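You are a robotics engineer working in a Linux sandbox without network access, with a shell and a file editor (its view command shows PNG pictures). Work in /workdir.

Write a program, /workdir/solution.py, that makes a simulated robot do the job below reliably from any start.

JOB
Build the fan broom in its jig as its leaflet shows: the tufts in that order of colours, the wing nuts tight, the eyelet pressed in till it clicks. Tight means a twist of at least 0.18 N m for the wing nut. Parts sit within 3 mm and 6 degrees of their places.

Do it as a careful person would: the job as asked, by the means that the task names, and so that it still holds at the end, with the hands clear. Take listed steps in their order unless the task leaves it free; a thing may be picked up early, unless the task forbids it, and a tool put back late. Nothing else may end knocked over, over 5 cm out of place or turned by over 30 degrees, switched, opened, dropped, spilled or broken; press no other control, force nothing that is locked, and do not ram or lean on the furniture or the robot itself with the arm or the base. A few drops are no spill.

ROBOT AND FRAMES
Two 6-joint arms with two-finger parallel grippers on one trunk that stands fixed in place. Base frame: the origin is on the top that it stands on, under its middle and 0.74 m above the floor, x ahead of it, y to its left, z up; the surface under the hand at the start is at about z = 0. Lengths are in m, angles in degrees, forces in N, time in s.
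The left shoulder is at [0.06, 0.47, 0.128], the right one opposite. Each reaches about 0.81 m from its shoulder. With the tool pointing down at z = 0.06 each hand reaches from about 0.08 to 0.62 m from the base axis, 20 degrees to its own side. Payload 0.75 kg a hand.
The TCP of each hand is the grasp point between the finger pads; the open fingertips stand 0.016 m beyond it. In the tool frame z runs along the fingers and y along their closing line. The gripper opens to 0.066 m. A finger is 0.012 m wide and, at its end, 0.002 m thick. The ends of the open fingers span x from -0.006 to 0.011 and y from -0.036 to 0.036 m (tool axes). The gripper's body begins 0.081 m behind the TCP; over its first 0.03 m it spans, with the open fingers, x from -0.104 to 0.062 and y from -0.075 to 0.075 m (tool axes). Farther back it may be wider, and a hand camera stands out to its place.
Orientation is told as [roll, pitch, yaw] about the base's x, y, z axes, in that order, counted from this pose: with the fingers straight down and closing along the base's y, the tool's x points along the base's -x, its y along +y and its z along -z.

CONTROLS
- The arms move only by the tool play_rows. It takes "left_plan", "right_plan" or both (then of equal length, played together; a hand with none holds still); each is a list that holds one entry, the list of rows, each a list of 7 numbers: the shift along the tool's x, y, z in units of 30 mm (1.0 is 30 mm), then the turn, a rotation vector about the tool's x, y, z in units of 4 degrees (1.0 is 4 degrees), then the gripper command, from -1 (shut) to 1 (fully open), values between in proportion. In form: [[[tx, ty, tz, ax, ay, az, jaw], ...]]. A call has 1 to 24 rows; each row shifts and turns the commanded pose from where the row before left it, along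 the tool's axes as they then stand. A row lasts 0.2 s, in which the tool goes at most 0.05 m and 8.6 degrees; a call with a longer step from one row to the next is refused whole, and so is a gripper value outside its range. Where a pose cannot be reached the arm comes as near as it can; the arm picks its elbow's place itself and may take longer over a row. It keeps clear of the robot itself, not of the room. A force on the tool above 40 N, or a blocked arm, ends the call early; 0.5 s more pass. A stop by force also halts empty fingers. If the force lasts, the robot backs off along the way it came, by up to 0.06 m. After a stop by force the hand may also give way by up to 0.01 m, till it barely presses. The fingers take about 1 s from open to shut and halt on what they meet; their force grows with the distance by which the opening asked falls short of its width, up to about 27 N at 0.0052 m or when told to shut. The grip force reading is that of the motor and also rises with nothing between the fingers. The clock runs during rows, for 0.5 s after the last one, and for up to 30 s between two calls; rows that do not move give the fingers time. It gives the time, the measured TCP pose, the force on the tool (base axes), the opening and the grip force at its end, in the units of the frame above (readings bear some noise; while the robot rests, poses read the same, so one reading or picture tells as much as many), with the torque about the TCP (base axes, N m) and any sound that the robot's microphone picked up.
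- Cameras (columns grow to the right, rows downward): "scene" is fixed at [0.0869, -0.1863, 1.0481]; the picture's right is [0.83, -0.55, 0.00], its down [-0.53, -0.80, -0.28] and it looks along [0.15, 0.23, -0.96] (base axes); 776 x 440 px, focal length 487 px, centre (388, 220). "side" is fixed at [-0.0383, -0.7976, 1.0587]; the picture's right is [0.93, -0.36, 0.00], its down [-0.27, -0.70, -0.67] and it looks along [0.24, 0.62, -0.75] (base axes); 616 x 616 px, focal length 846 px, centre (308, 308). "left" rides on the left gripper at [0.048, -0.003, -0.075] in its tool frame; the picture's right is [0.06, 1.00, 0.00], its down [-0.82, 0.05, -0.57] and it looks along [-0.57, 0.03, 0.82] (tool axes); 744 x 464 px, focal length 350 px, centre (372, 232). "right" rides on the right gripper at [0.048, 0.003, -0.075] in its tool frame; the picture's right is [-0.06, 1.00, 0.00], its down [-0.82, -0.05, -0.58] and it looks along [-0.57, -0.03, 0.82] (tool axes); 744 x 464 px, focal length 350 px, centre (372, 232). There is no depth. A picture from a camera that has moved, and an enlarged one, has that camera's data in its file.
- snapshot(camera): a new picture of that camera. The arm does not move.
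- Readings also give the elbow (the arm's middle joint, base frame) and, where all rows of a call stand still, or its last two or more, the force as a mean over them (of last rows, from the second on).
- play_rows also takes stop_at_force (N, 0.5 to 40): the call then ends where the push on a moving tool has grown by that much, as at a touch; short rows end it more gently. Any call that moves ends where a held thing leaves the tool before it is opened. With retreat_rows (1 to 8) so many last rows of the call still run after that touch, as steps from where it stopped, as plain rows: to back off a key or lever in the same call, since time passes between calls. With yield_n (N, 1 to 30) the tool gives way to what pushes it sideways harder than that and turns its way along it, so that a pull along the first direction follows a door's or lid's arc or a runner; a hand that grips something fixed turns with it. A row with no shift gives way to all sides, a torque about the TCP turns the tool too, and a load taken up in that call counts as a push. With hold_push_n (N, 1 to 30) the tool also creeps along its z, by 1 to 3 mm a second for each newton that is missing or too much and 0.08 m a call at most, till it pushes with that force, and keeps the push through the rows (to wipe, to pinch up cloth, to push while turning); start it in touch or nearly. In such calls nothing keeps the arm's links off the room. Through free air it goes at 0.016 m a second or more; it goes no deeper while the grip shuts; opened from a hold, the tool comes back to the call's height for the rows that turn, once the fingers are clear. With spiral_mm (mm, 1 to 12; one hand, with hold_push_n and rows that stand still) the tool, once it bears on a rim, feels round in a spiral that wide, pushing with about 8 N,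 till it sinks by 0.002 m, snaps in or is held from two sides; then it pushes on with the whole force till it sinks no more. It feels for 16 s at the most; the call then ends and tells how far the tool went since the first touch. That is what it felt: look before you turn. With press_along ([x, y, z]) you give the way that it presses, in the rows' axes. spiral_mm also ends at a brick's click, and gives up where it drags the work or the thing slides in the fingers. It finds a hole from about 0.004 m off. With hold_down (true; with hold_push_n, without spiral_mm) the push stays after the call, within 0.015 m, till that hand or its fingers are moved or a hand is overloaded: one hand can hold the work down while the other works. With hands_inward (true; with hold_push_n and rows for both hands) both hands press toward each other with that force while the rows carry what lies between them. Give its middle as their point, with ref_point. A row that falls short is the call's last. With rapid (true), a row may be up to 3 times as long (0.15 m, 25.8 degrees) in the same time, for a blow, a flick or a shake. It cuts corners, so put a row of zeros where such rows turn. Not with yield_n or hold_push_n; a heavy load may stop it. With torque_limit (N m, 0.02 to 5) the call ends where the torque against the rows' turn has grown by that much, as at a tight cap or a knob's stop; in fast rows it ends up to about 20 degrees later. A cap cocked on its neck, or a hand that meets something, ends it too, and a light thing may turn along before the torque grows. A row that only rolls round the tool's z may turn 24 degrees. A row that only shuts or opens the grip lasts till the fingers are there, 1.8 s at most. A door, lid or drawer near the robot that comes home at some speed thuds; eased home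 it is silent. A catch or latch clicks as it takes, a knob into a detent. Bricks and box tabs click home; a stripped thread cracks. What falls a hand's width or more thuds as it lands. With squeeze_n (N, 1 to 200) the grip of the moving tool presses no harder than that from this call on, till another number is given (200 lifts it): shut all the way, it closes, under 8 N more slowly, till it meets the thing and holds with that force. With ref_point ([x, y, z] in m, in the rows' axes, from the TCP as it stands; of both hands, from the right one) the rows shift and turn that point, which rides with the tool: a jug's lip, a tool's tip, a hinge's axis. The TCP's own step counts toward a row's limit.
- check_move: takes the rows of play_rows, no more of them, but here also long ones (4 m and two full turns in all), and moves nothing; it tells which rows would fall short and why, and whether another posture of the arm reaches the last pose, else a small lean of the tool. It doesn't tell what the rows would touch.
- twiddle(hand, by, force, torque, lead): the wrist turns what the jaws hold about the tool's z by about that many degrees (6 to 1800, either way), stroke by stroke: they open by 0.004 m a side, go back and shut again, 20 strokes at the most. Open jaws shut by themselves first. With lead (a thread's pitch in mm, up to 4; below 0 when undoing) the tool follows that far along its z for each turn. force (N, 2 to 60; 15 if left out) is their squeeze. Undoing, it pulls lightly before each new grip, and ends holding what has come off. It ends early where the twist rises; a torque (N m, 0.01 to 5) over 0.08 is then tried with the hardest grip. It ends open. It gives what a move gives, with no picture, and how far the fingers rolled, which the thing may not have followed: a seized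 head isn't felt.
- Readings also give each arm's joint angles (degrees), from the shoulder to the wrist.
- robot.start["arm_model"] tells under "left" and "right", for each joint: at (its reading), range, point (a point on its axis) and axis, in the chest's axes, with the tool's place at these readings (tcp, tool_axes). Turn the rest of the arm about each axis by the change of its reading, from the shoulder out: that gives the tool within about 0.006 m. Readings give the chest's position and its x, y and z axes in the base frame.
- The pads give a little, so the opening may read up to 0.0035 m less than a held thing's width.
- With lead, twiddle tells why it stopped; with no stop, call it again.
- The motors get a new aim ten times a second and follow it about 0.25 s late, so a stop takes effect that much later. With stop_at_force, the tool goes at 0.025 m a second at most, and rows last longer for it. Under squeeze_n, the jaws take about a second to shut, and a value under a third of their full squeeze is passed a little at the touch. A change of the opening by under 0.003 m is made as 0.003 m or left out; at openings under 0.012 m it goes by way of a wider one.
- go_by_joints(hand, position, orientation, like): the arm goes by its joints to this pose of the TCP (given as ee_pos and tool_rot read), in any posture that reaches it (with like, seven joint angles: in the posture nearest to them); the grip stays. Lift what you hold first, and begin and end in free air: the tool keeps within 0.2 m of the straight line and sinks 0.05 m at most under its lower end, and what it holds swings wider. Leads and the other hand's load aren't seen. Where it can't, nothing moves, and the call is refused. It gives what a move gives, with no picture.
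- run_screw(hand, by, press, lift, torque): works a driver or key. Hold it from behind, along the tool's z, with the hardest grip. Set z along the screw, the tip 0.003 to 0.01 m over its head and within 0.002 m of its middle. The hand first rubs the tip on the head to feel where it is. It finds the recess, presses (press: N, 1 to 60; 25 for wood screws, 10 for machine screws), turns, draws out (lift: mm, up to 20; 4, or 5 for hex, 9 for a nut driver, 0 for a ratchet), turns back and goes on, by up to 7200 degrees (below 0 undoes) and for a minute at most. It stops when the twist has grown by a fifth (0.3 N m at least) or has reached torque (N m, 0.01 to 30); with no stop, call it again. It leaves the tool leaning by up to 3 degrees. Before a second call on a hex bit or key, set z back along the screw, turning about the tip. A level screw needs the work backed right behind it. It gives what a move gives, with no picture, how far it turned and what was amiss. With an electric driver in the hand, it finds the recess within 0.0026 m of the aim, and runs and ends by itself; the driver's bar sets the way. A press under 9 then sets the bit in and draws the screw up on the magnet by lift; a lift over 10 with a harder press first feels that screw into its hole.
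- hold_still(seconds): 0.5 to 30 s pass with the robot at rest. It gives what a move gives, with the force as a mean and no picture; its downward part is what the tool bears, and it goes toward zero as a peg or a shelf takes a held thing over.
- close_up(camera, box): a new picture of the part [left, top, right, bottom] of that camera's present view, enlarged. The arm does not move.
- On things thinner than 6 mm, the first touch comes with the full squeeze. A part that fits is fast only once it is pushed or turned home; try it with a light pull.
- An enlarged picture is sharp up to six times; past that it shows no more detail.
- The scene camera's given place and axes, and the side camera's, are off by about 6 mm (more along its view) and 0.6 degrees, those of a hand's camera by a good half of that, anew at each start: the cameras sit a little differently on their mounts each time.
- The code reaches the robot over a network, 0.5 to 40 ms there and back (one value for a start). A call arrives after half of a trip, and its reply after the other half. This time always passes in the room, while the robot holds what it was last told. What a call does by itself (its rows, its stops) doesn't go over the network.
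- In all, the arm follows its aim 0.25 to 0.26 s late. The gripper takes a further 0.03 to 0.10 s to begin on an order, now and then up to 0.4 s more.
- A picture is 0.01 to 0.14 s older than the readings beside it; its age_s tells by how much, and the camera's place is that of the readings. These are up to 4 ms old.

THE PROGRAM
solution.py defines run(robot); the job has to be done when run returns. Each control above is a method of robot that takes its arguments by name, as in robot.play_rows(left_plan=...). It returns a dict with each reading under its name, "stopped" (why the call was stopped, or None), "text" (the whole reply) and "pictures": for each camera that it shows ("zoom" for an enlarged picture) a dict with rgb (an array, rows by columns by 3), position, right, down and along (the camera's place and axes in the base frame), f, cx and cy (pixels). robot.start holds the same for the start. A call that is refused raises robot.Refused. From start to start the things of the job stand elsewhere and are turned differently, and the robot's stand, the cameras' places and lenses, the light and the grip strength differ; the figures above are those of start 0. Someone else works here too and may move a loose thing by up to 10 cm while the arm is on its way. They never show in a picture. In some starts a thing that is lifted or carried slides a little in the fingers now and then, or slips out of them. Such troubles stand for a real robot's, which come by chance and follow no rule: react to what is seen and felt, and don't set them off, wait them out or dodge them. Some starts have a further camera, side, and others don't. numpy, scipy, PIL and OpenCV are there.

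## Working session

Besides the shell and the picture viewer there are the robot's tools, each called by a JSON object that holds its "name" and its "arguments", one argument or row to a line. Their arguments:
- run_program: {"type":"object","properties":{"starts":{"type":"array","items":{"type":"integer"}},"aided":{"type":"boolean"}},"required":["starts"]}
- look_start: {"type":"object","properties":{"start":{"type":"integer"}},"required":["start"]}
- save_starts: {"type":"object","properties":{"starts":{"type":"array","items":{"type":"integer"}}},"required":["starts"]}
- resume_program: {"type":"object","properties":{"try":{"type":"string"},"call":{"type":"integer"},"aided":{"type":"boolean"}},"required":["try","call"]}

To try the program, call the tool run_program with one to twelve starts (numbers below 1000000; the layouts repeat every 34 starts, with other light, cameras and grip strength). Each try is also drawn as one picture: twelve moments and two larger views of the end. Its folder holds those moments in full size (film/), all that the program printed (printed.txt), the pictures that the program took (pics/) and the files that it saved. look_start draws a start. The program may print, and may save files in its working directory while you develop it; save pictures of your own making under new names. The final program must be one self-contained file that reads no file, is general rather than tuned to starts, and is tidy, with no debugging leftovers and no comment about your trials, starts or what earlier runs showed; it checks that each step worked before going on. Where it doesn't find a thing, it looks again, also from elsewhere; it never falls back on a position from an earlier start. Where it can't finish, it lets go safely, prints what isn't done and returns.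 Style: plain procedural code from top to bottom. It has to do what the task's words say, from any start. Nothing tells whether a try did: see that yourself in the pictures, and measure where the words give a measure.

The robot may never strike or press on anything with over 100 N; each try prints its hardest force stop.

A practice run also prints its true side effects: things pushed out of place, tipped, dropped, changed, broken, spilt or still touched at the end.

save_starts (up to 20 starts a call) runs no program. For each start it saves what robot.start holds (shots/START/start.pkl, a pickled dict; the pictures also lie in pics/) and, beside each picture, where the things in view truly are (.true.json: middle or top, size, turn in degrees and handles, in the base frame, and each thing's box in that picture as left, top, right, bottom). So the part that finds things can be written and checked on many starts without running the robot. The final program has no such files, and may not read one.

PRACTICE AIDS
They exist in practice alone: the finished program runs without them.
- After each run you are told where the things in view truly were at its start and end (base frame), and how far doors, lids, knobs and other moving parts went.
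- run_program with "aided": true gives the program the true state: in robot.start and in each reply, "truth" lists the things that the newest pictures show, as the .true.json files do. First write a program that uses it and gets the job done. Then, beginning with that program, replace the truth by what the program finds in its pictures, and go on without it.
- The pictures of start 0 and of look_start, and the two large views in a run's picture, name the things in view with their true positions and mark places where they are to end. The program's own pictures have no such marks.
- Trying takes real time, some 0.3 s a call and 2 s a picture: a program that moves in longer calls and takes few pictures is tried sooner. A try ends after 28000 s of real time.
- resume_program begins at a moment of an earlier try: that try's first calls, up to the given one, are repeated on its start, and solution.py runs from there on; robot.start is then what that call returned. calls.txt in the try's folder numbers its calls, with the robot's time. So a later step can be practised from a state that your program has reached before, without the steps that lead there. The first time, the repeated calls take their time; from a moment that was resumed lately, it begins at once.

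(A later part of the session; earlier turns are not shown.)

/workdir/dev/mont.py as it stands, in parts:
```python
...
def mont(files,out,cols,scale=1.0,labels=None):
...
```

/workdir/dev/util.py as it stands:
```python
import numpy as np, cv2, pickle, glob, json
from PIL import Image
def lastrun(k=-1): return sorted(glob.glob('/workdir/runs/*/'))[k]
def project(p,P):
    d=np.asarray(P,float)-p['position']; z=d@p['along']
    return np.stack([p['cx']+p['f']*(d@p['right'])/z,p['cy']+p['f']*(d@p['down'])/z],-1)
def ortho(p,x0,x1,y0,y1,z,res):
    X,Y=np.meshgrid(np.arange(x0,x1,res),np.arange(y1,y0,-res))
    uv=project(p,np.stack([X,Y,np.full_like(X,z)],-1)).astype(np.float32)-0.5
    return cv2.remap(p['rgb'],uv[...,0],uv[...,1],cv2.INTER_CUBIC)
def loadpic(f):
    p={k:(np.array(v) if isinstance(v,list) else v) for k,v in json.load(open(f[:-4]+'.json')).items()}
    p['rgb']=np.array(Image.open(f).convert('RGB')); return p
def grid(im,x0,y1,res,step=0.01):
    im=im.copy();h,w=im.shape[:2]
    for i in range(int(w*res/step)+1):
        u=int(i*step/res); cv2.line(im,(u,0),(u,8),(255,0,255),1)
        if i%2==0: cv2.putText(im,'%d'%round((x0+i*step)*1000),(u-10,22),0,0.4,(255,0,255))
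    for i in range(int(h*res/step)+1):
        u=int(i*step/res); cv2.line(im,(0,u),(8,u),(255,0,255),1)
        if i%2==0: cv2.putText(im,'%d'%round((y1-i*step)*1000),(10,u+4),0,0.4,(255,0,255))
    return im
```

View /workdir/viz/a.png

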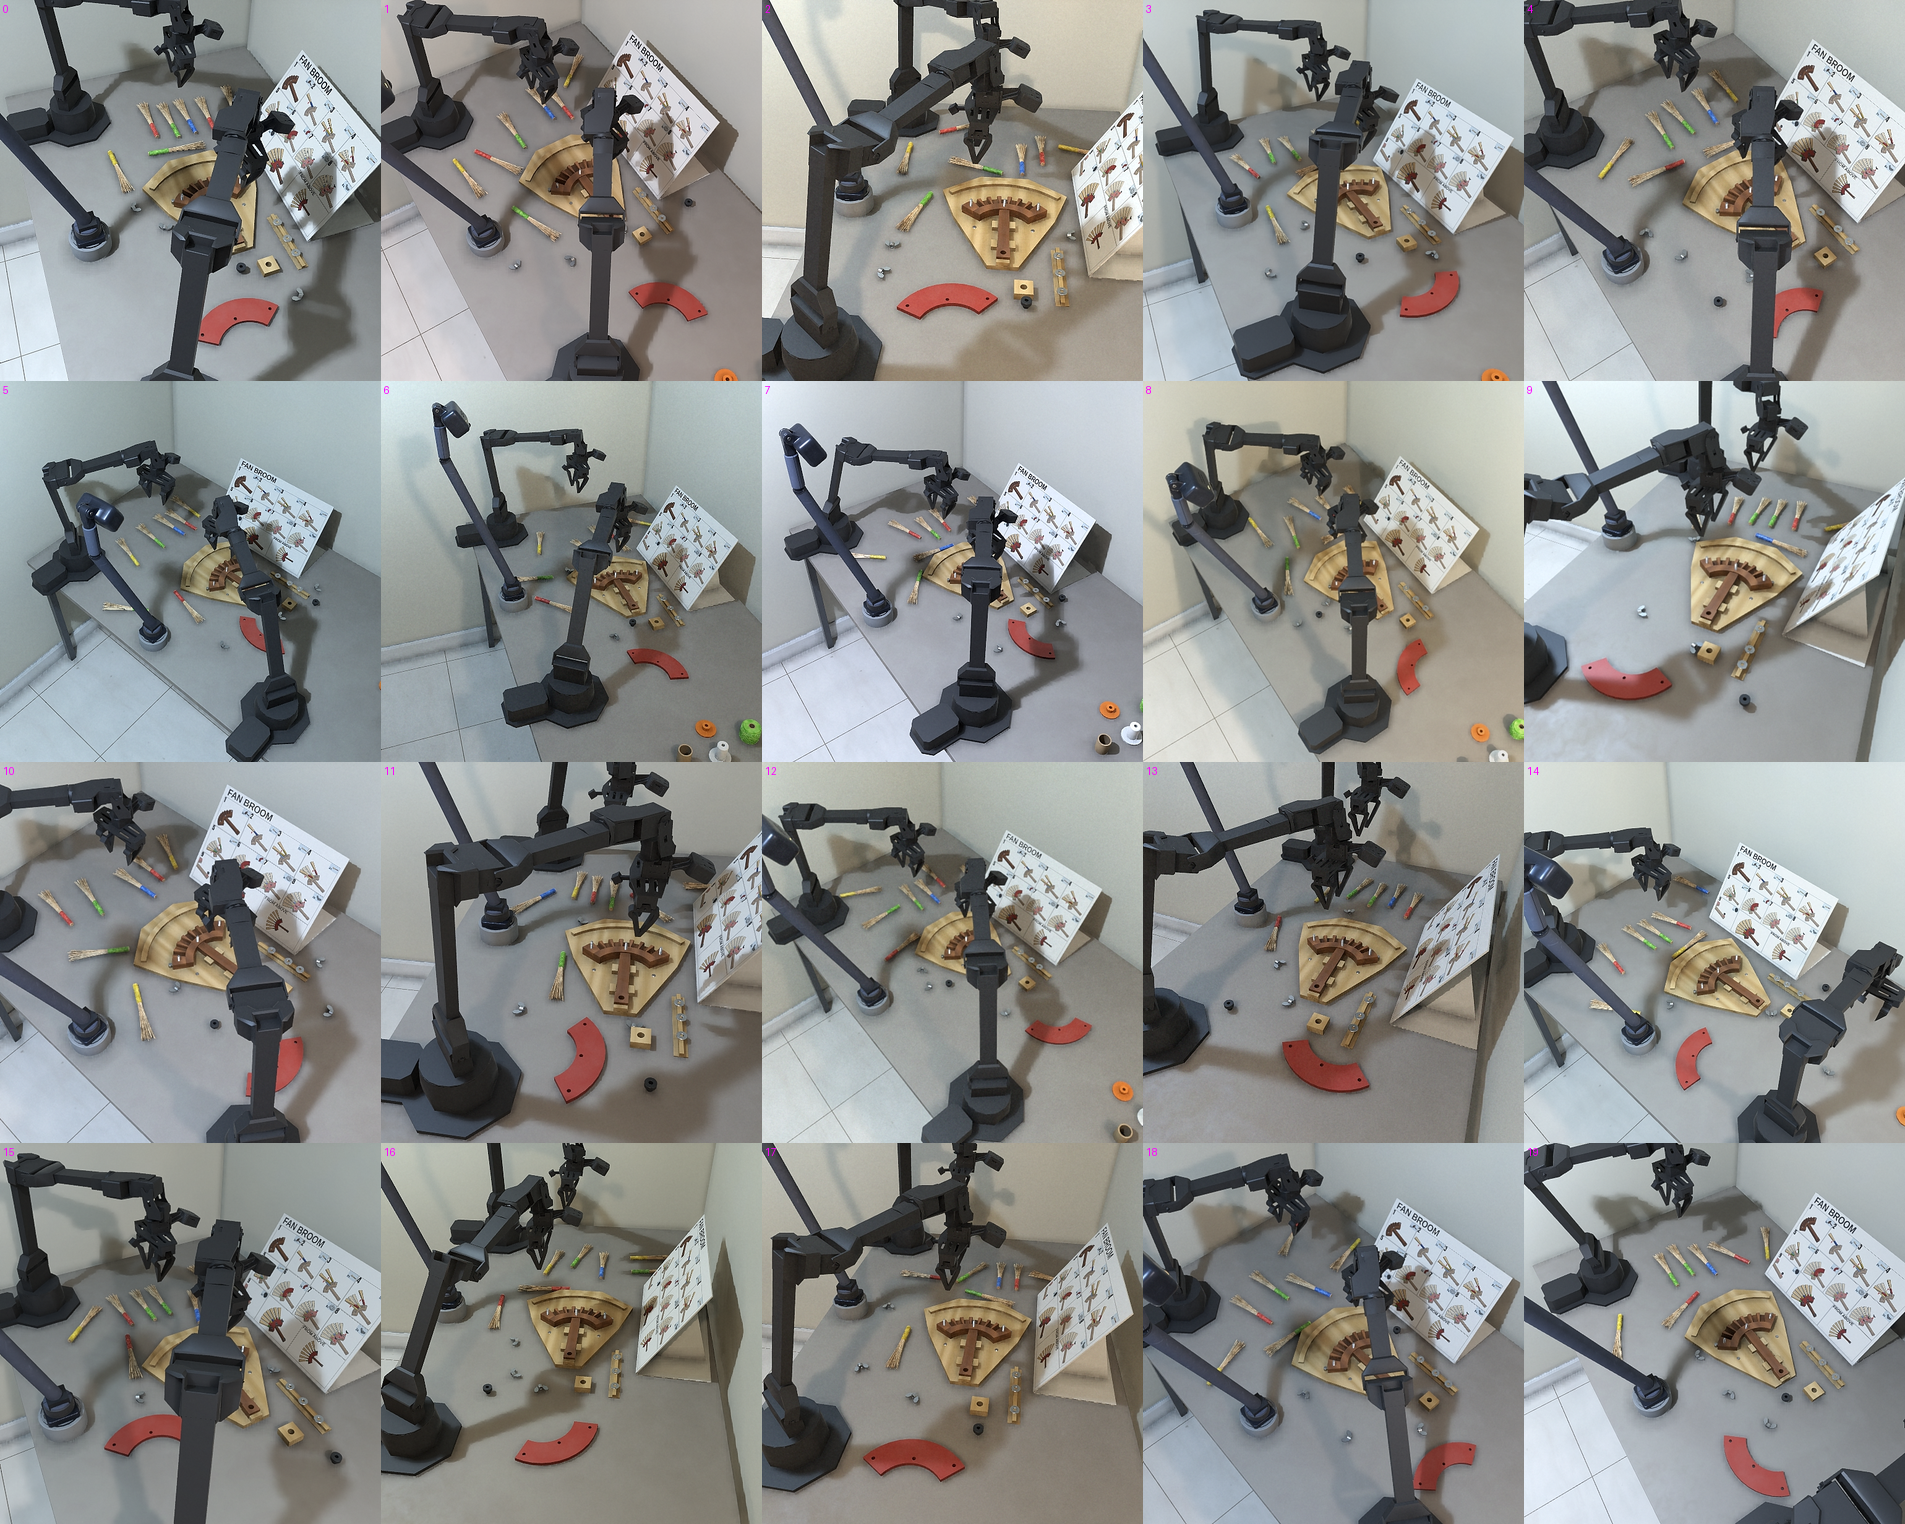

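```bash
cd /workdir; cat > /tmp/v.py <<'E'
import sys; sys.path.insert(0,'/workdir/dev')
from util import *; from mont import mont
L=pickle.load(open('/workdir/runs/006_start0/log.pkl','rb'))
ims=[]
for i in (36,37,38,39):
    im=L[i]['pic']['rgb'].astype(float); im=(255*(im/255)**.5).astype(np.uint8)
    print(L[i]['read']['left_gripper_width'])
    ims.append(cv2.resize(im[120:330,220:530],None,fx=3,fy=3,interpolation=cv2.INTER_CUBIC))
mont(ims,'/workdir/viz/a.png',2,1)
E
python3 /tmp/v.py; cat dev/fit3.py
```

```text
0.066
0.033
0.017
0.0
import sys,pickle; sys.path.insert(0,'/workdir/dev')
from kin import *
from scipy.optimize import least_squares
np.set_printoptions(precision=2,suppress=True,linewidth=200)
V=pickle.load(open('/tmp/V3.pkl','rb')); O=np.array([.385,-.09,0])
def grav(h,q):
    s=SIGN[h]; A=Rz(s*q[0]); B=A@Ry(q[1]+q[2]); R=B@Rz(s*q[3])@Ry(q[4])@Rz(s*q[5])
    e=A@Ry(q[1])@[.06,0,.3]; w=e+B[:,2]*.3; g=w+R[:,2]*.07; z=np.array([0,0,-9.8])
    ms=[(0.8,e*.7),(0.7,(e+w)/2),(0.8,g)]
    T=lambda o,ax,k:sum(np.cross(c-o,m*z)@ax for m,c in ms[k:])
    return np.array([0,T(0,A[:,1],0),T(e,A[:,1],1),T(w,s*B[:,2],2),T(w,(B@Rz(s*q[3]))[:,1],2),0])
for h in ('right','left'):
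    W=[l for l in V if l['h']==h]; mt=np.mean([l['mt'] for l in W],0); mR=Rot.from_matrix([l['mR'] for l in W]).mean().as_matrix()
    print(h,mt*1000,np.std([l['mt'] for l in W],0)*1000)
    def res(x,use):
        out=[]
        for l in W:
            q=l['q']+x[:6]+x[12:18]*grav(h,l['q'])*use
            p,R=fk(h,q); t=p+R@(mt+x[6:9]/1000); Rc=R@Rot.from_rotvec(np.radians(x[9:12])).as_matrix()@mR
            out.append(np.r_[(l['t']+O-t)*1000,np.degrees(Rot.from_matrix(l['R']@Rc.T).as_rotvec())*3])
        return np.array(out)
    for use in (0,1):
        s=least_squares(lambda x:np.r_[res(x,use).ravel(),x*.1],np.zeros(18)); r=res(s.x,use); print(s.x[:6],s.x[6:12],s.x[12:],r.std(0))
    x=s.x
    for l,rr in zip(W,r):
        Rt=l['R']@(Rot.from_rotvec(np.radians(x[9:12])).as_matrix()@mR).T; pt=l['t']+O-Rt@(mt+x[6:9]/1000); qt=ik(h,pt,Rt)
        print(l['tag'],rr,'|',qt-l['q']-x[:6]-x[12:]*grav(h,l['q']),'|',l['qc']-l['q'])
```

View /workdir/viz/a.png

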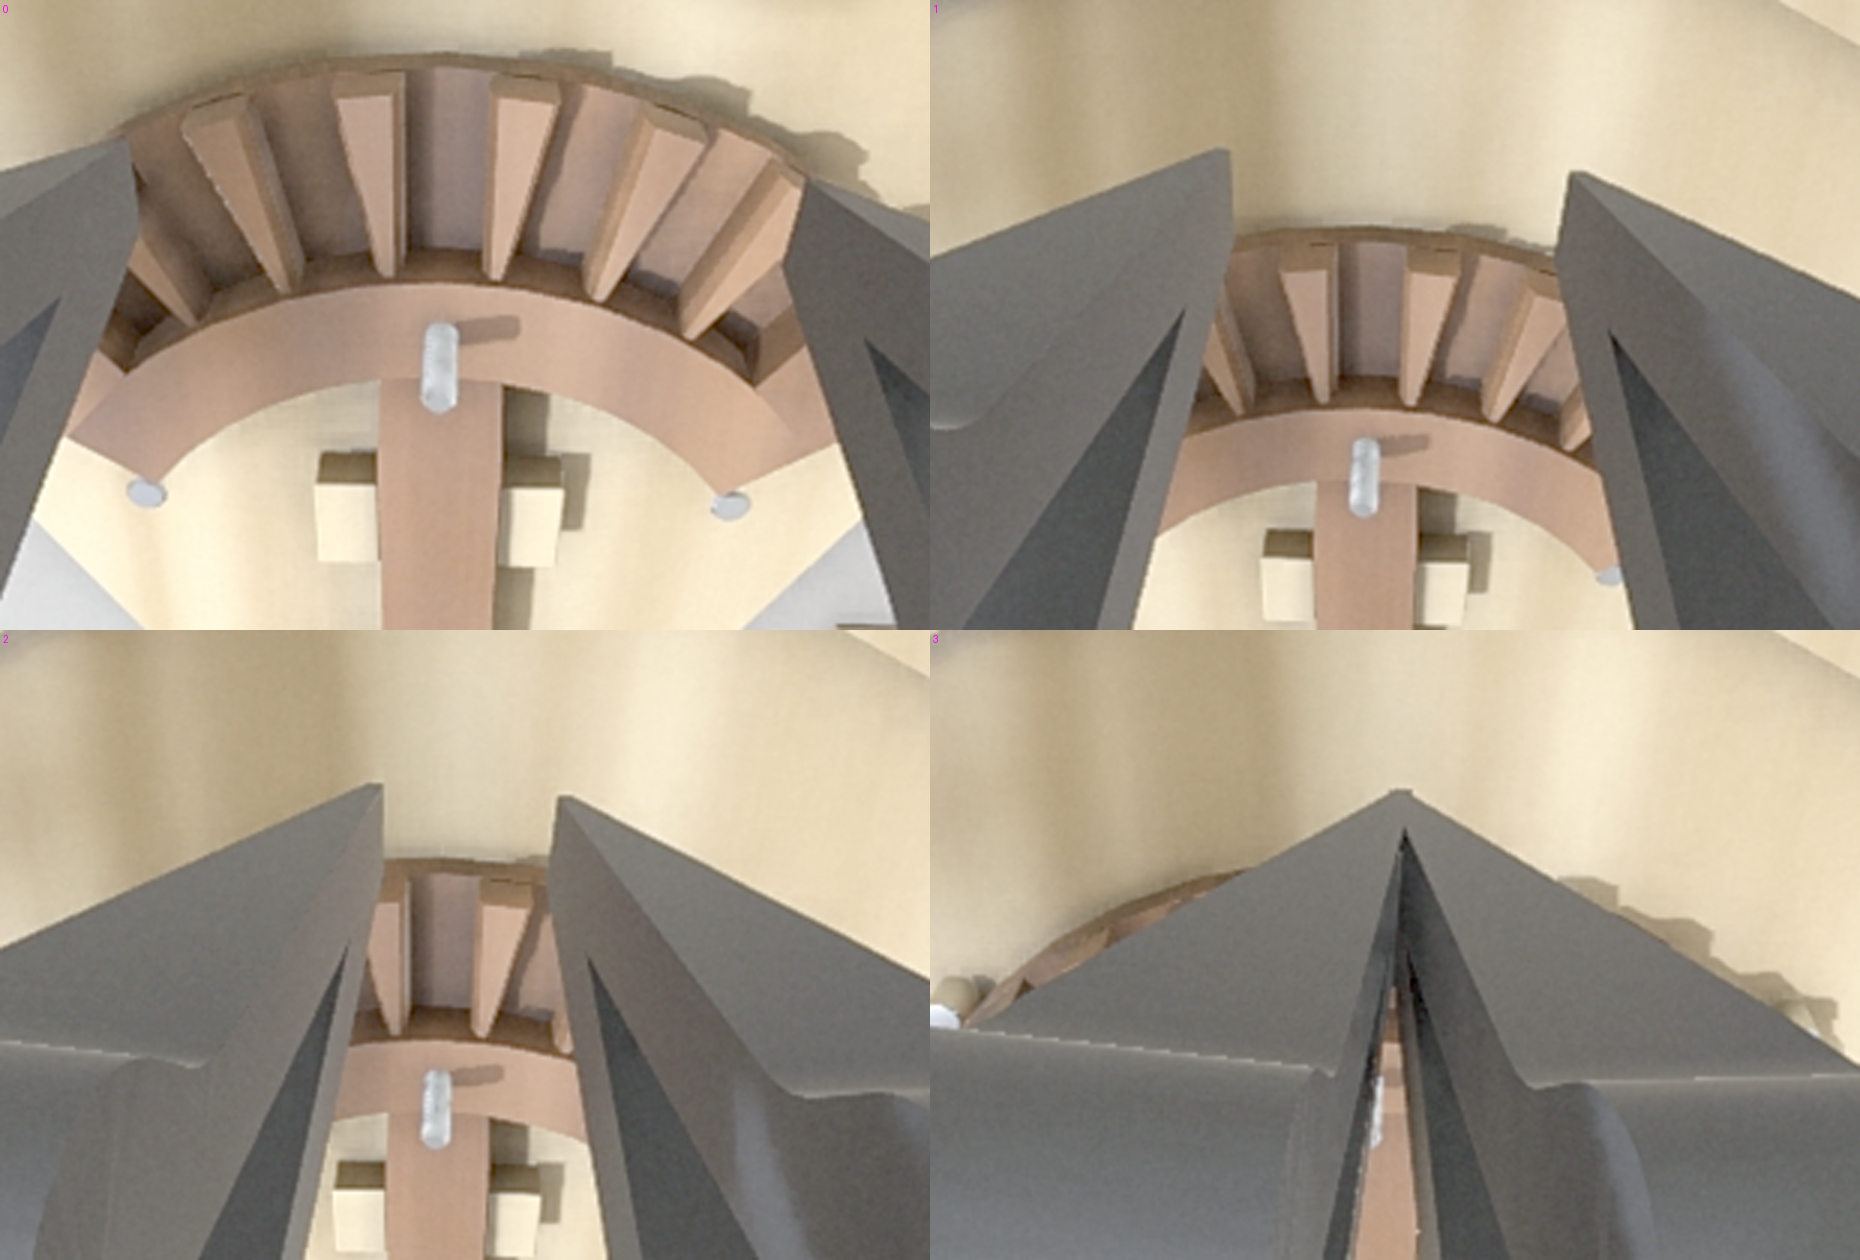

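```bash
cd /workdir; python3 -c "
import pickle
print({k:round(float(v),2) for k,v in pickle.load(open('dev/m.pkl','rb')).items()})
st=pickle.load(open('shots/0/start.pkl','rb'))
print(st.keys()); print(st['arm_model']['right']); print({k:v for k,v in st['pictures']['right'].items() if k!='rgb'})
print(st['text'][:1500])
"; cat runs/010_start2/printed.txt | tail -30; head -5 runs/010_start2/calls.txt; tail -2 runs/010_start2/calls.txt
```

```text
{'rdiv': 129.7, 'dz': 30.6, 'rcor': 130.0, 'p1x': 35.0, 'p1y': -110.0, 'p2x': 125.0, 'p2y': 60.0, 'p3x': 163.25, 'p3y': 169.05, 'p4x': 64.7, 'p4y': 241.5, 'rin': 73.0, 'rslot': 95.0, 'rout': 129.2, 'rfl': 130.0, 'half': 54.0, 'top': 33.7, 'floor': 20.0, 'slot': 16.0, 'pitch': 12.0, 'rmid': 130.0, 'b1': 22.5, 'b2': -47.5, 'bx0': 14.0, 'bz': 23.4, 'scx': 70.0, 'scy': 20.0, 'scr': 4.3, 'pinx': 102.5, 'piny': 89.1, 'pinr': 4.3, 'pinz': 24.1, 'sr': 112.0, 'sa': 47.5, 'srad': 2.92, 'sz': 53.3, 'cr': 83.0, 'hw': 13.0, 'hz': 30.0, 'ew': 15.0, 'ey': -70.0, 'ra1': 215.0, 'raz': 22.0}
dict_keys(['stopped', 'text', 't', 'left_ee_pos', 'left_tool_rot', 'left_contact_force', 'left_ft_torque', 'left_gripper_width', 'left_finger_force', 'left_joint angles', 'left_elbow', 'right_ee_pos', 'right_tool_rot', 'right_contact_force', 'right_ft_torque', 'right_gripper_width', 'right_finger_force', 'right_joint angles', 'right_elbow', 'chest position', 'chest axes', 'pictures', 'arm_model'])
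{'at': [53.58, 25.41, 0.0, 54.93, 0.04, 100.61, 53.39], 'range': [[-175.0, 175.0], [-104.0, 70.0], [0.0, 0.0], [2.0, 178.0], [-175.0, 175.0], [-105.0, 126.0], [-175.0, 175.0]], 'point': [[0.06, -0.47, -0.048], [0.06, -0.47, 0.0], [0.06, -0.47, 0.0], [0.1684, -0.3232, 0.2455], [0.2854, -0.1645, 0.2791], [0.344, -0.0852, 0.2958], [0.3429, -0.0865, 0.1911]], 'axis': [[0.0, 0.0, 1.0], [-0.8046, 0.5938, 0.0], [0.0, 0.0, 0.0], [-0.8046, 0.5938, 0.0], [0.5853, 0.7932, 0.1679], [-0.8047, 0.5936, 0.0008], [-0.0104, -0.0128, -0.9999]], 'slides': [False, False, False, False, False, False, False], 'tcp': [0.342, -0.0877, 0.0961], 'tool_axes': [[-1.0, -0.0025, 0.0096], [-0.0026, 0.9999, -0.0128], [-0.0096, -0.0128, -0.9999]]}
{'position': array([ 0.2945, -0.084 ,  0.2996]), 'right': array([ 0.0576,  0.9983, -0.0132]), 'down': array([ 0.8222, -0.04  ,  0.5678]), 'along': array([ 0.5663, -0.0436, -0.8231]), 'f': 350.0, 'cx': 372.0, 'cy': 232.0, 'age_s': 0.018}
t: 0.0
left_ee_pos: [0.3246, 0.264, 0.2516]
left_tool_rot: [0.5, 0.5, -0.1]
left_contact_force: [0.2, 0.6, 0.5]
left_ft_torque: [0.03, 0.04, -0.01]
left_gripper_width: 0.066
left_finger_force: 0.0
left_joint angles: [38.0, -3.9, 0.0, 90.1, -0.1, 94.6, 37.8]
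left_elbow: [0.0911, 0.446, 0.431]
right_ee_pos: [0.3421, -0.0877, 0.2241]
right_tool_rot: [-0.7, 0.6, 0.1]
right_contact_force: [0.7, -0.2, 0.3]
right_ft_torque: [-0.02, 0.04, -0.02]
right_gripper_width: 0.066
right_finger_force: 0.0
right_joint angles: [53.6, 25.4, 0.0, 54.9, 0.0, 100.6, 53.4]
right_elbow: [0.1681, -0.323, 0.3731]
chest position: [0.0, 0.0001, 0.1281]
chest axes: [[1.0, 0.0, 0.0], [0.0, 1.0, 0.0], [0.0, 0.0, 1.0]]
A [0.84 0.71 0.56 0.9  0.68 1.09 0.57 0.93 0.74 0.64 0.56 0.49] -0.5
A [0.69 0.73 0.73 0.7  0.7  0.68 0.68 0.6  0.59 0.59 0.59 0.58] 0.1
A [0.78 0.03 0.93 0.78 0.58 0.48 0.45 1.6  0.72 0.99 0.72 0.72] 1.7
A [0.75 0.84 0.73 1.2  0.63 0.54 0.54 0.49 0.4  0.14 0.08 0.18] -0.2
A [0.18 0.2  0.31 0.3  0.22 0.22 0.29 0.15 0.99 0.71 0.33 0.3 ] -0.8
A [1.24 0.95 0.95 0.81 0.81 0.75 0.75 0.69 0.69 0.65 0.56 0.53] -1.3
A [0.25 0.47 0.46 0.38 0.16 0.55 0.59 0.59 0.04 0.33 0.19 0.22] 0.3
A [1.31 1.24 0.63 1.   0.61 0.88 0.88 0.88 0.8  0.93 0.79 0.72] -0.8
A [1.45 1.04 1.33 0.27 0.76 0.72 0.75 0.67 0.72 0.37 0.61 0.77] 0.1
A [2.37 1.79 1.88 0.89 0.94 0.87 0.48 0.66 0.66 0.76 0.44 0.64] 0.2
B [3.31 1.9  0.92 1.33 0.96 0.51 0.75 0.92 0.75 0.48 0.76 0.2 ] 0.2
B [1.18 1.57 1.16 1.14 1.34 1.15 1.08 1.53 0.46 0.27 0.14 0.09] 0.1
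B [1.39 0.82 0.84 0.92 0.55 0.46 0.36 0.92 0.92 0.85 0.92 1.12] -1.6
B [2.51 0.75 0.58 0.36 0.36 0.22 0.06 0.37 0.39 0.87 0.79 0.67] 0.4
B [0.4  0.43 0.07 0.6  0.4  0.5  0.4  0.17 0.18 0.91 0.24 0.17] 0.2
B [0.23 1.03 0.23 0.74 1.26 1.48 0.42 0.38 0.49 1.84 1.87 1.1 ] -0.2
B [0.88 0.26 0.72 0.65 0.72 0.86 0.79 0.62 0.8  0.7  0.99 0.8 ] 0.7
B [2.27 1.86 1.83 1.86 1.84 1.92 1.74 1.67 1.88 1.66 1.59 1.44] 0.8
B [0.4  0.36 0.29 0.24 0.34 0.58 0.22 0.99 0.18 0.28 0.43 0.58] 0.4
B [0.29 0.21 0.18 0.49 0.52 0.52 0.52 0.49 0.52 0.52 0.61 0.29] -0.1
dither1 [ -2.09  -1.85 -13.5    0.05   1.1    0.71   0.06  -0.14   0.04] [0.44 0.48 1.97 0.06 0.2  0.24 0.06 0.17 0.07]
dither2 [ -2.2   -2.63 -14.03   0.01   0.96   1.07   0.06  -0.34  -0.  ] [0.75 0.74 0.89 0.12 0.13 0.29 0.08 0.22 0.12]
1 1.2 s go_by_joints
2 1.9 s play_rows
3 2.6 s play_rows
4 3.4 s play_rows
5 4.1 s play_rows
256 251.8 s play_rows
257 256.6 s play_rows
```

```bash
cd /workdir; python3 - <<'E'
import pickle,numpy as np
S=set()
for s in range(34):
    st=pickle.load(open(f'shots/{s}/start.pkl','rb'))
    S.add((tuple(st['chest position']),str(st['chest axes']),tuple(st['arm_model']['right']['point'][1]),tuple(st['arm_model']['left']['point'][1])))
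    if s in (14,19,24): print(st['left_ee_pos'],st['right_ee_pos'],st['right_tool_rot'])
print(S)
E
mkdir -p src; cat > src/a_base.py <<'E'
"""Builds the fan broom in its jig. Lengths are in mm, angles in degrees, poses are 4 x 4 matrices."""
import itertools

import cv2
import numpy as np
from numpy.linalg import inv, norm
from scipy.optimize import least_squares
from scipy.spatial import ConvexHull
from scipy.spatial.transform import Rotation

HANDS = ('left', 'right')
ARM = {hand: {} for hand in HANDS}
ROOM = {}


class Trouble(Exception):
    """A step that did not work."""


# ---------------------------------------------------------------- geometry

def shift(x=0., y=0., z=0.):
    pose = np.eye(4)
    pose[:3, 3] = x, y, z
    return pose


def turn(axis, angle):
    i, j = {'x': (1, 2), 'y': (2, 0), 'z': (0, 1)}[axis]
    pose = np.eye(4)
    pose[i, i] = pose[j, j] = np.cos(np.radians(angle))
    pose[j, i] = np.sin(np.radians(angle))
    pose[i, j] = -pose[j, i]
    return pose


def twist(vector):
    """The pose for three shifts and a rotation vector."""
    pose = shift(*vector[:3])
    pose[:3, :3] = cv2.Rodrigues(np.radians(np.array(vector[3:], float)))[0]
    return pose


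def untwist(pose):
    return np.r_[pose[:3, 3], Rotation.from_matrix(pose[:3, :3]).as_rotvec(degrees=True)]


def apply(pose, points):
    return np.asarray(points, float) @ pose[:3, :3].T + pose[:3, 3]


def flat(x, y, yaw, z=0.):
    return shift(x, y, z) @ turn('z', yaw)


def heading(pose):
    return np.degrees(np.arctan2(pose[1, 0], pose[0, 0]))


def lean(pose):
    return np.degrees(np.arccos(min(1., abs(pose[2, 2]))))


def wrap(angle, period=360.):
    return (angle + period / 2) % period - period / 2


def apart(first, second):
    return norm(first[:2, 3] - second[:2, 3])


def polar(radius, angle):
    """A point of the fan; the angle counts from its middle line."""
    return radius * np.sin(np.radians(angle)), radius * np.cos(np.radians(angle))


def pointing(yaw, pitch=0., roll=0.):
    """The tool pointing down; a positive pitch leans it away from its camera."""
    return turn('z', yaw) @ turn('y', pitch) @ turn('x', roll) @ turn('y', 180)


E
cat > /tmp/v.py <<'E'
import sys; sys.path.insert(0,'/workdir/dev')
from util import *; from mont import mont
ims=[]
for s,c in ((2,'side'),(11,'side'),(14,'side'),(24,'scene')):
    st=pickle.load(open(f'shots/{s}/start.pkl','rb')); p=st['pictures'][c]
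    im=p['rgb'].astype(float); im=(255*(im/255)**.6).astype(np.uint8); k=1.5
    im=cv2.resize(im,None,fx=k,fy=k,interpolation=cv2.INTER_CUBIC)
    ims.append(im)
mont(ims,'/workdir/viz/a.png',2,.9)
E
python3 /tmp/v.py
```

```text
[0.3209, 0.2671, 0.2267] [0.3954, -0.4689, 0.203] [0.1, 0.8, -0.1]
[0.2982, 0.373, 0.2672] [0.3953, -0.4709, 0.2032] [-0.1, 0.9, 0.0]
[0.3181, 0.3174, 0.3065] [0.2878, -0.0187, 0.2239] [-0.9, 0.5, 0.3]
{((0.0001, 0.0, 0.128), '[[1.0, 0.0004, 0.0], [-0.0004, 1.0, 0.0], [0.0, 0.0, 1.0]]', (0.06, -0.47, 0.0), (0.06, 0.47, 0.0)), ((-0.0001, -0.0001, 0.1281), '[[1.0, 0.0, 0.0], [0.0, 1.0, 0.0], [0.0, 0.0, 1.0]]', (0.06, -0.47, 0.0), (0.06, 0.47, 0.0)), ((-0.0002, 0.0001, 0.128), '[[1.0, 0.0, 0.0], [0.0, 1.0, 0.0], [0.0, 0.0, 1.0]]', (0.06, -0.47, 0.0), (0.06, 0.47, 0.0)), ((-0.0001, -0.0002, 0.1281), '[[1.0, 0.0, 0.0], [0.0, 1.0, 0.0], [0.0, 0.0, 1.0]]', (0.06, -0.47, 0.0), (0.06, 0.47, 0.0)), ((-0.0, -0.0, 0.1279), '[[1.0, 0.0, 0.0], [0.0, 1.0, 0.0], [0.0, 0.0, 1.0]]', (0.06, -0.47, 0.0), (0.06, 0.47, 0.0)), ((0.0001, -0.0, 0.128), '[[1.0, 0.0, 0.0], [0.0, 1.0, 0.0], [0.0, 0.0, 1.0]]', (0.06, -0.47, 0.0), (0.06, 0.47, 0.0)), ((-0.0002, 0.0, 0.128), '[[1.0, 0.0004, 0.0], [-0.0004, 1.0, 0.0], [0.0, 0.0, 1.0]]', (0.06, -0.47, 0.0), (0.06, 0.47, 0.0)), ((0.0001, -0.0001, 0.1279), '[[1.0, 0.0, 0.0], [0.0, 1.0, 0.0], [0.0, 0.0, 1.0]]', (0.06, -0.47, 0.0), (0.06, 0.47, 0.0)), ((-0.0001, -0.0002, 0.1279), '[[1.0, 0.0, 0.0], [0.0, 1.0, 0.0], [0.0, 0.0, 1.0]]', (0.06, -0.47, 0.0), (0.06, 0.47, 0.0)), ((0.0, -0.0, 0.128), '[[1.0, 0.0, 0.0], [0.0, 1.0, 0.0], [0.0, 0.0, 1.0]]', (0.06, -0.47, 0.0), (0.06, 0.47, 0.0)), ((-0.0001, -0.0001, 0.128), '[[1.0, 0.0, 0.0], [0.0, 1.0, 0.0], [0.0, 0.0, 1.0]]', (0.06, -0.47, 0.0), (0.06, 0.47, 0.0)), ((-0.0001, -0.0, 0.1282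), '[[1.0, 0.0, 0.0], [0.0, 1.0, 0.0], [0.0, 0.0, 1.0]]', (0.06, -0.47, 0.0), (0.06, 0.47, 0.0)), ((-0.0001, -0.0001, 0.1279), '[[1.0, 0.0004, 0.0], [-0.0004, 1.0, 0.0], [0.0, 0.0, 1.0]]', (0.06, -0.47, 0.0), (0.06, 0.47, 0.0)), ((-0.0001, 0.0001, 0.1278), '[[1.0, 0.0004, 0.0], [-0.0004, 1.0, 0.0], [0.0, 0.0, 1.0]]', (0.06, -0.47, 0.0), (0.06, 0.47, 0.0)), ((0.0001, -0.0001, 0.128), '[[1.0, 0.0, 0.0], [0.0, 1.0, 0.0], [0.0, 0.0, 1.0]]', (0.06, -0.47, 0.0), (0.06, 0.47, 0.0)), ((0.0, 0.0001, 0.1278), '[[1.0, 0.0004, 0.0], [-0.0004, 1.0, 0.0], [0.0, 0.0, 1.0]]', (0.06, -0.47, 0.0), (0.06, 0.47, 0.0)), ((-0.0, -0.0001, 0.1281), '[[1.0, 0.0004, 0.0], [-0.0004, 1.0, 0.0], [0.0, 0.0, 1.0]]', (0.06, -0.47, 0.0), (0.06, 0.47, 0.0)), ((-0.0001, 0.0, 0.128), '[[1.0, 0.0004, 0.0], [-0.0004, 1.0, 0.0], [0.0, 0.0, 1.0]]', (0.06, -0.47, 0.0), (0.06, 0.47, 0.0)), ((0.0001, 0.0003, 0.1281), '[[1.0, 0.0004, 0.0], [-0.0004, 1.0, 0.0], [0.0, 0.0, 1.0]]', (0.06, -0.47, 0.0), (0.06, 0.47, 0.0)), ((-0.0002, 0.0, 0.1278), '[[1.0, 0.0, 0.0], [0.0, 1.0, 0.0], [0.0, 0.0, 1.0]]', (0.06, -0.47, 0.0), (0.06, 0.47, 0.0)), ((-0.0001, 0.0001, 0.1279), '[[1.0, 0.0, 0.0], [0.0, 1.0, 0.0], [0.0, 0.0, 1.0]]', (0.06, -0.47, 0.0), (0.06, 0.47, 0.0)), ((0.0, -0.0001, 0.1282), '[[1.0, 0.0004, 0.0], [-0.0004, 1.0, 0.0], [0.0, 0.0, 1.0]]', (0.06, -0.47, 0.0), (0.06, 0.47, 0.0)), ((-0.0001, -0.0001, 0.1277), '[[1.0, 0.0004, 0.0], [-0.0004, 1.0, 0.0], [0.0, 0.0, 1.0]]', (0.06, -0.47, 0.0), (0.06, 0.47, 0.0)), ((0.0002, 0.0, 0.1279), '[[1.0, 0.0, 0.0], [0.0, 1.0, 0.0], [0.0, 0.0, 1.0]]', (0.06, -0.47, 0.0), (0.06, 0.47, 0.0)), ((0.0, 0.0001, 0.1281), '[[1.0, 0.0004, 0.0], [-0.0004, 1.0, 0.0], [0.0, 0.0, 1.0]]', (0.06, -0.47, 0.0), (0.06, 0.47, 0.0)), ((0.0003, -0.0001, 0.1281), '[[1.0, 0.0004, 0.0], [-0.0004, 1.0,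 0.0], [0.0, 0.0, 1.0]]', (0.06, -0.47, 0.0), (0.06, 0.47, 0.0)), ((0.0002, 0.0001, 0.1281), '[[1.0, 0.0004, 0.0], [-0.0004, 1.0, 0.0], [0.0, 0.0, 1.0]]', (0.06, -0.47, 0.0), (0.06, 0.47, 0.0)), ((0.0, 0.0001, 0.1281), '[[1.0, 0.0, 0.0], [0.0, 1.0, 0.0], [0.0, 0.0, 1.0]]', (0.06, -0.47, 0.0), (0.06, 0.47, 0.0)), ((0.0, 0.0, 0.128), '[[1.0, 0.0004, 0.0], [-0.0004, 1.0, 0.0], [0.0, 0.0, 1.0]]', (0.06, -0.47, 0.0), (0.06, 0.47, 0.0)), ((-0.0001, 0.0001, 0.128), '[[1.0, 0.0, 0.0], [0.0, 1.0, 0.0], [0.0, 0.0, 1.0]]', (0.06, -0.47, 0.0), (0.06, 0.47, 0.0)), ((0.0001, -0.0001, 0.1279), '[[1.0, 0.0004, 0.0], [-0.0004, 1.0, 0.0], [0.0, 0.0, 1.0]]', (0.06, -0.47, 0.0), (0.06, 0.47, 0.0))}
```

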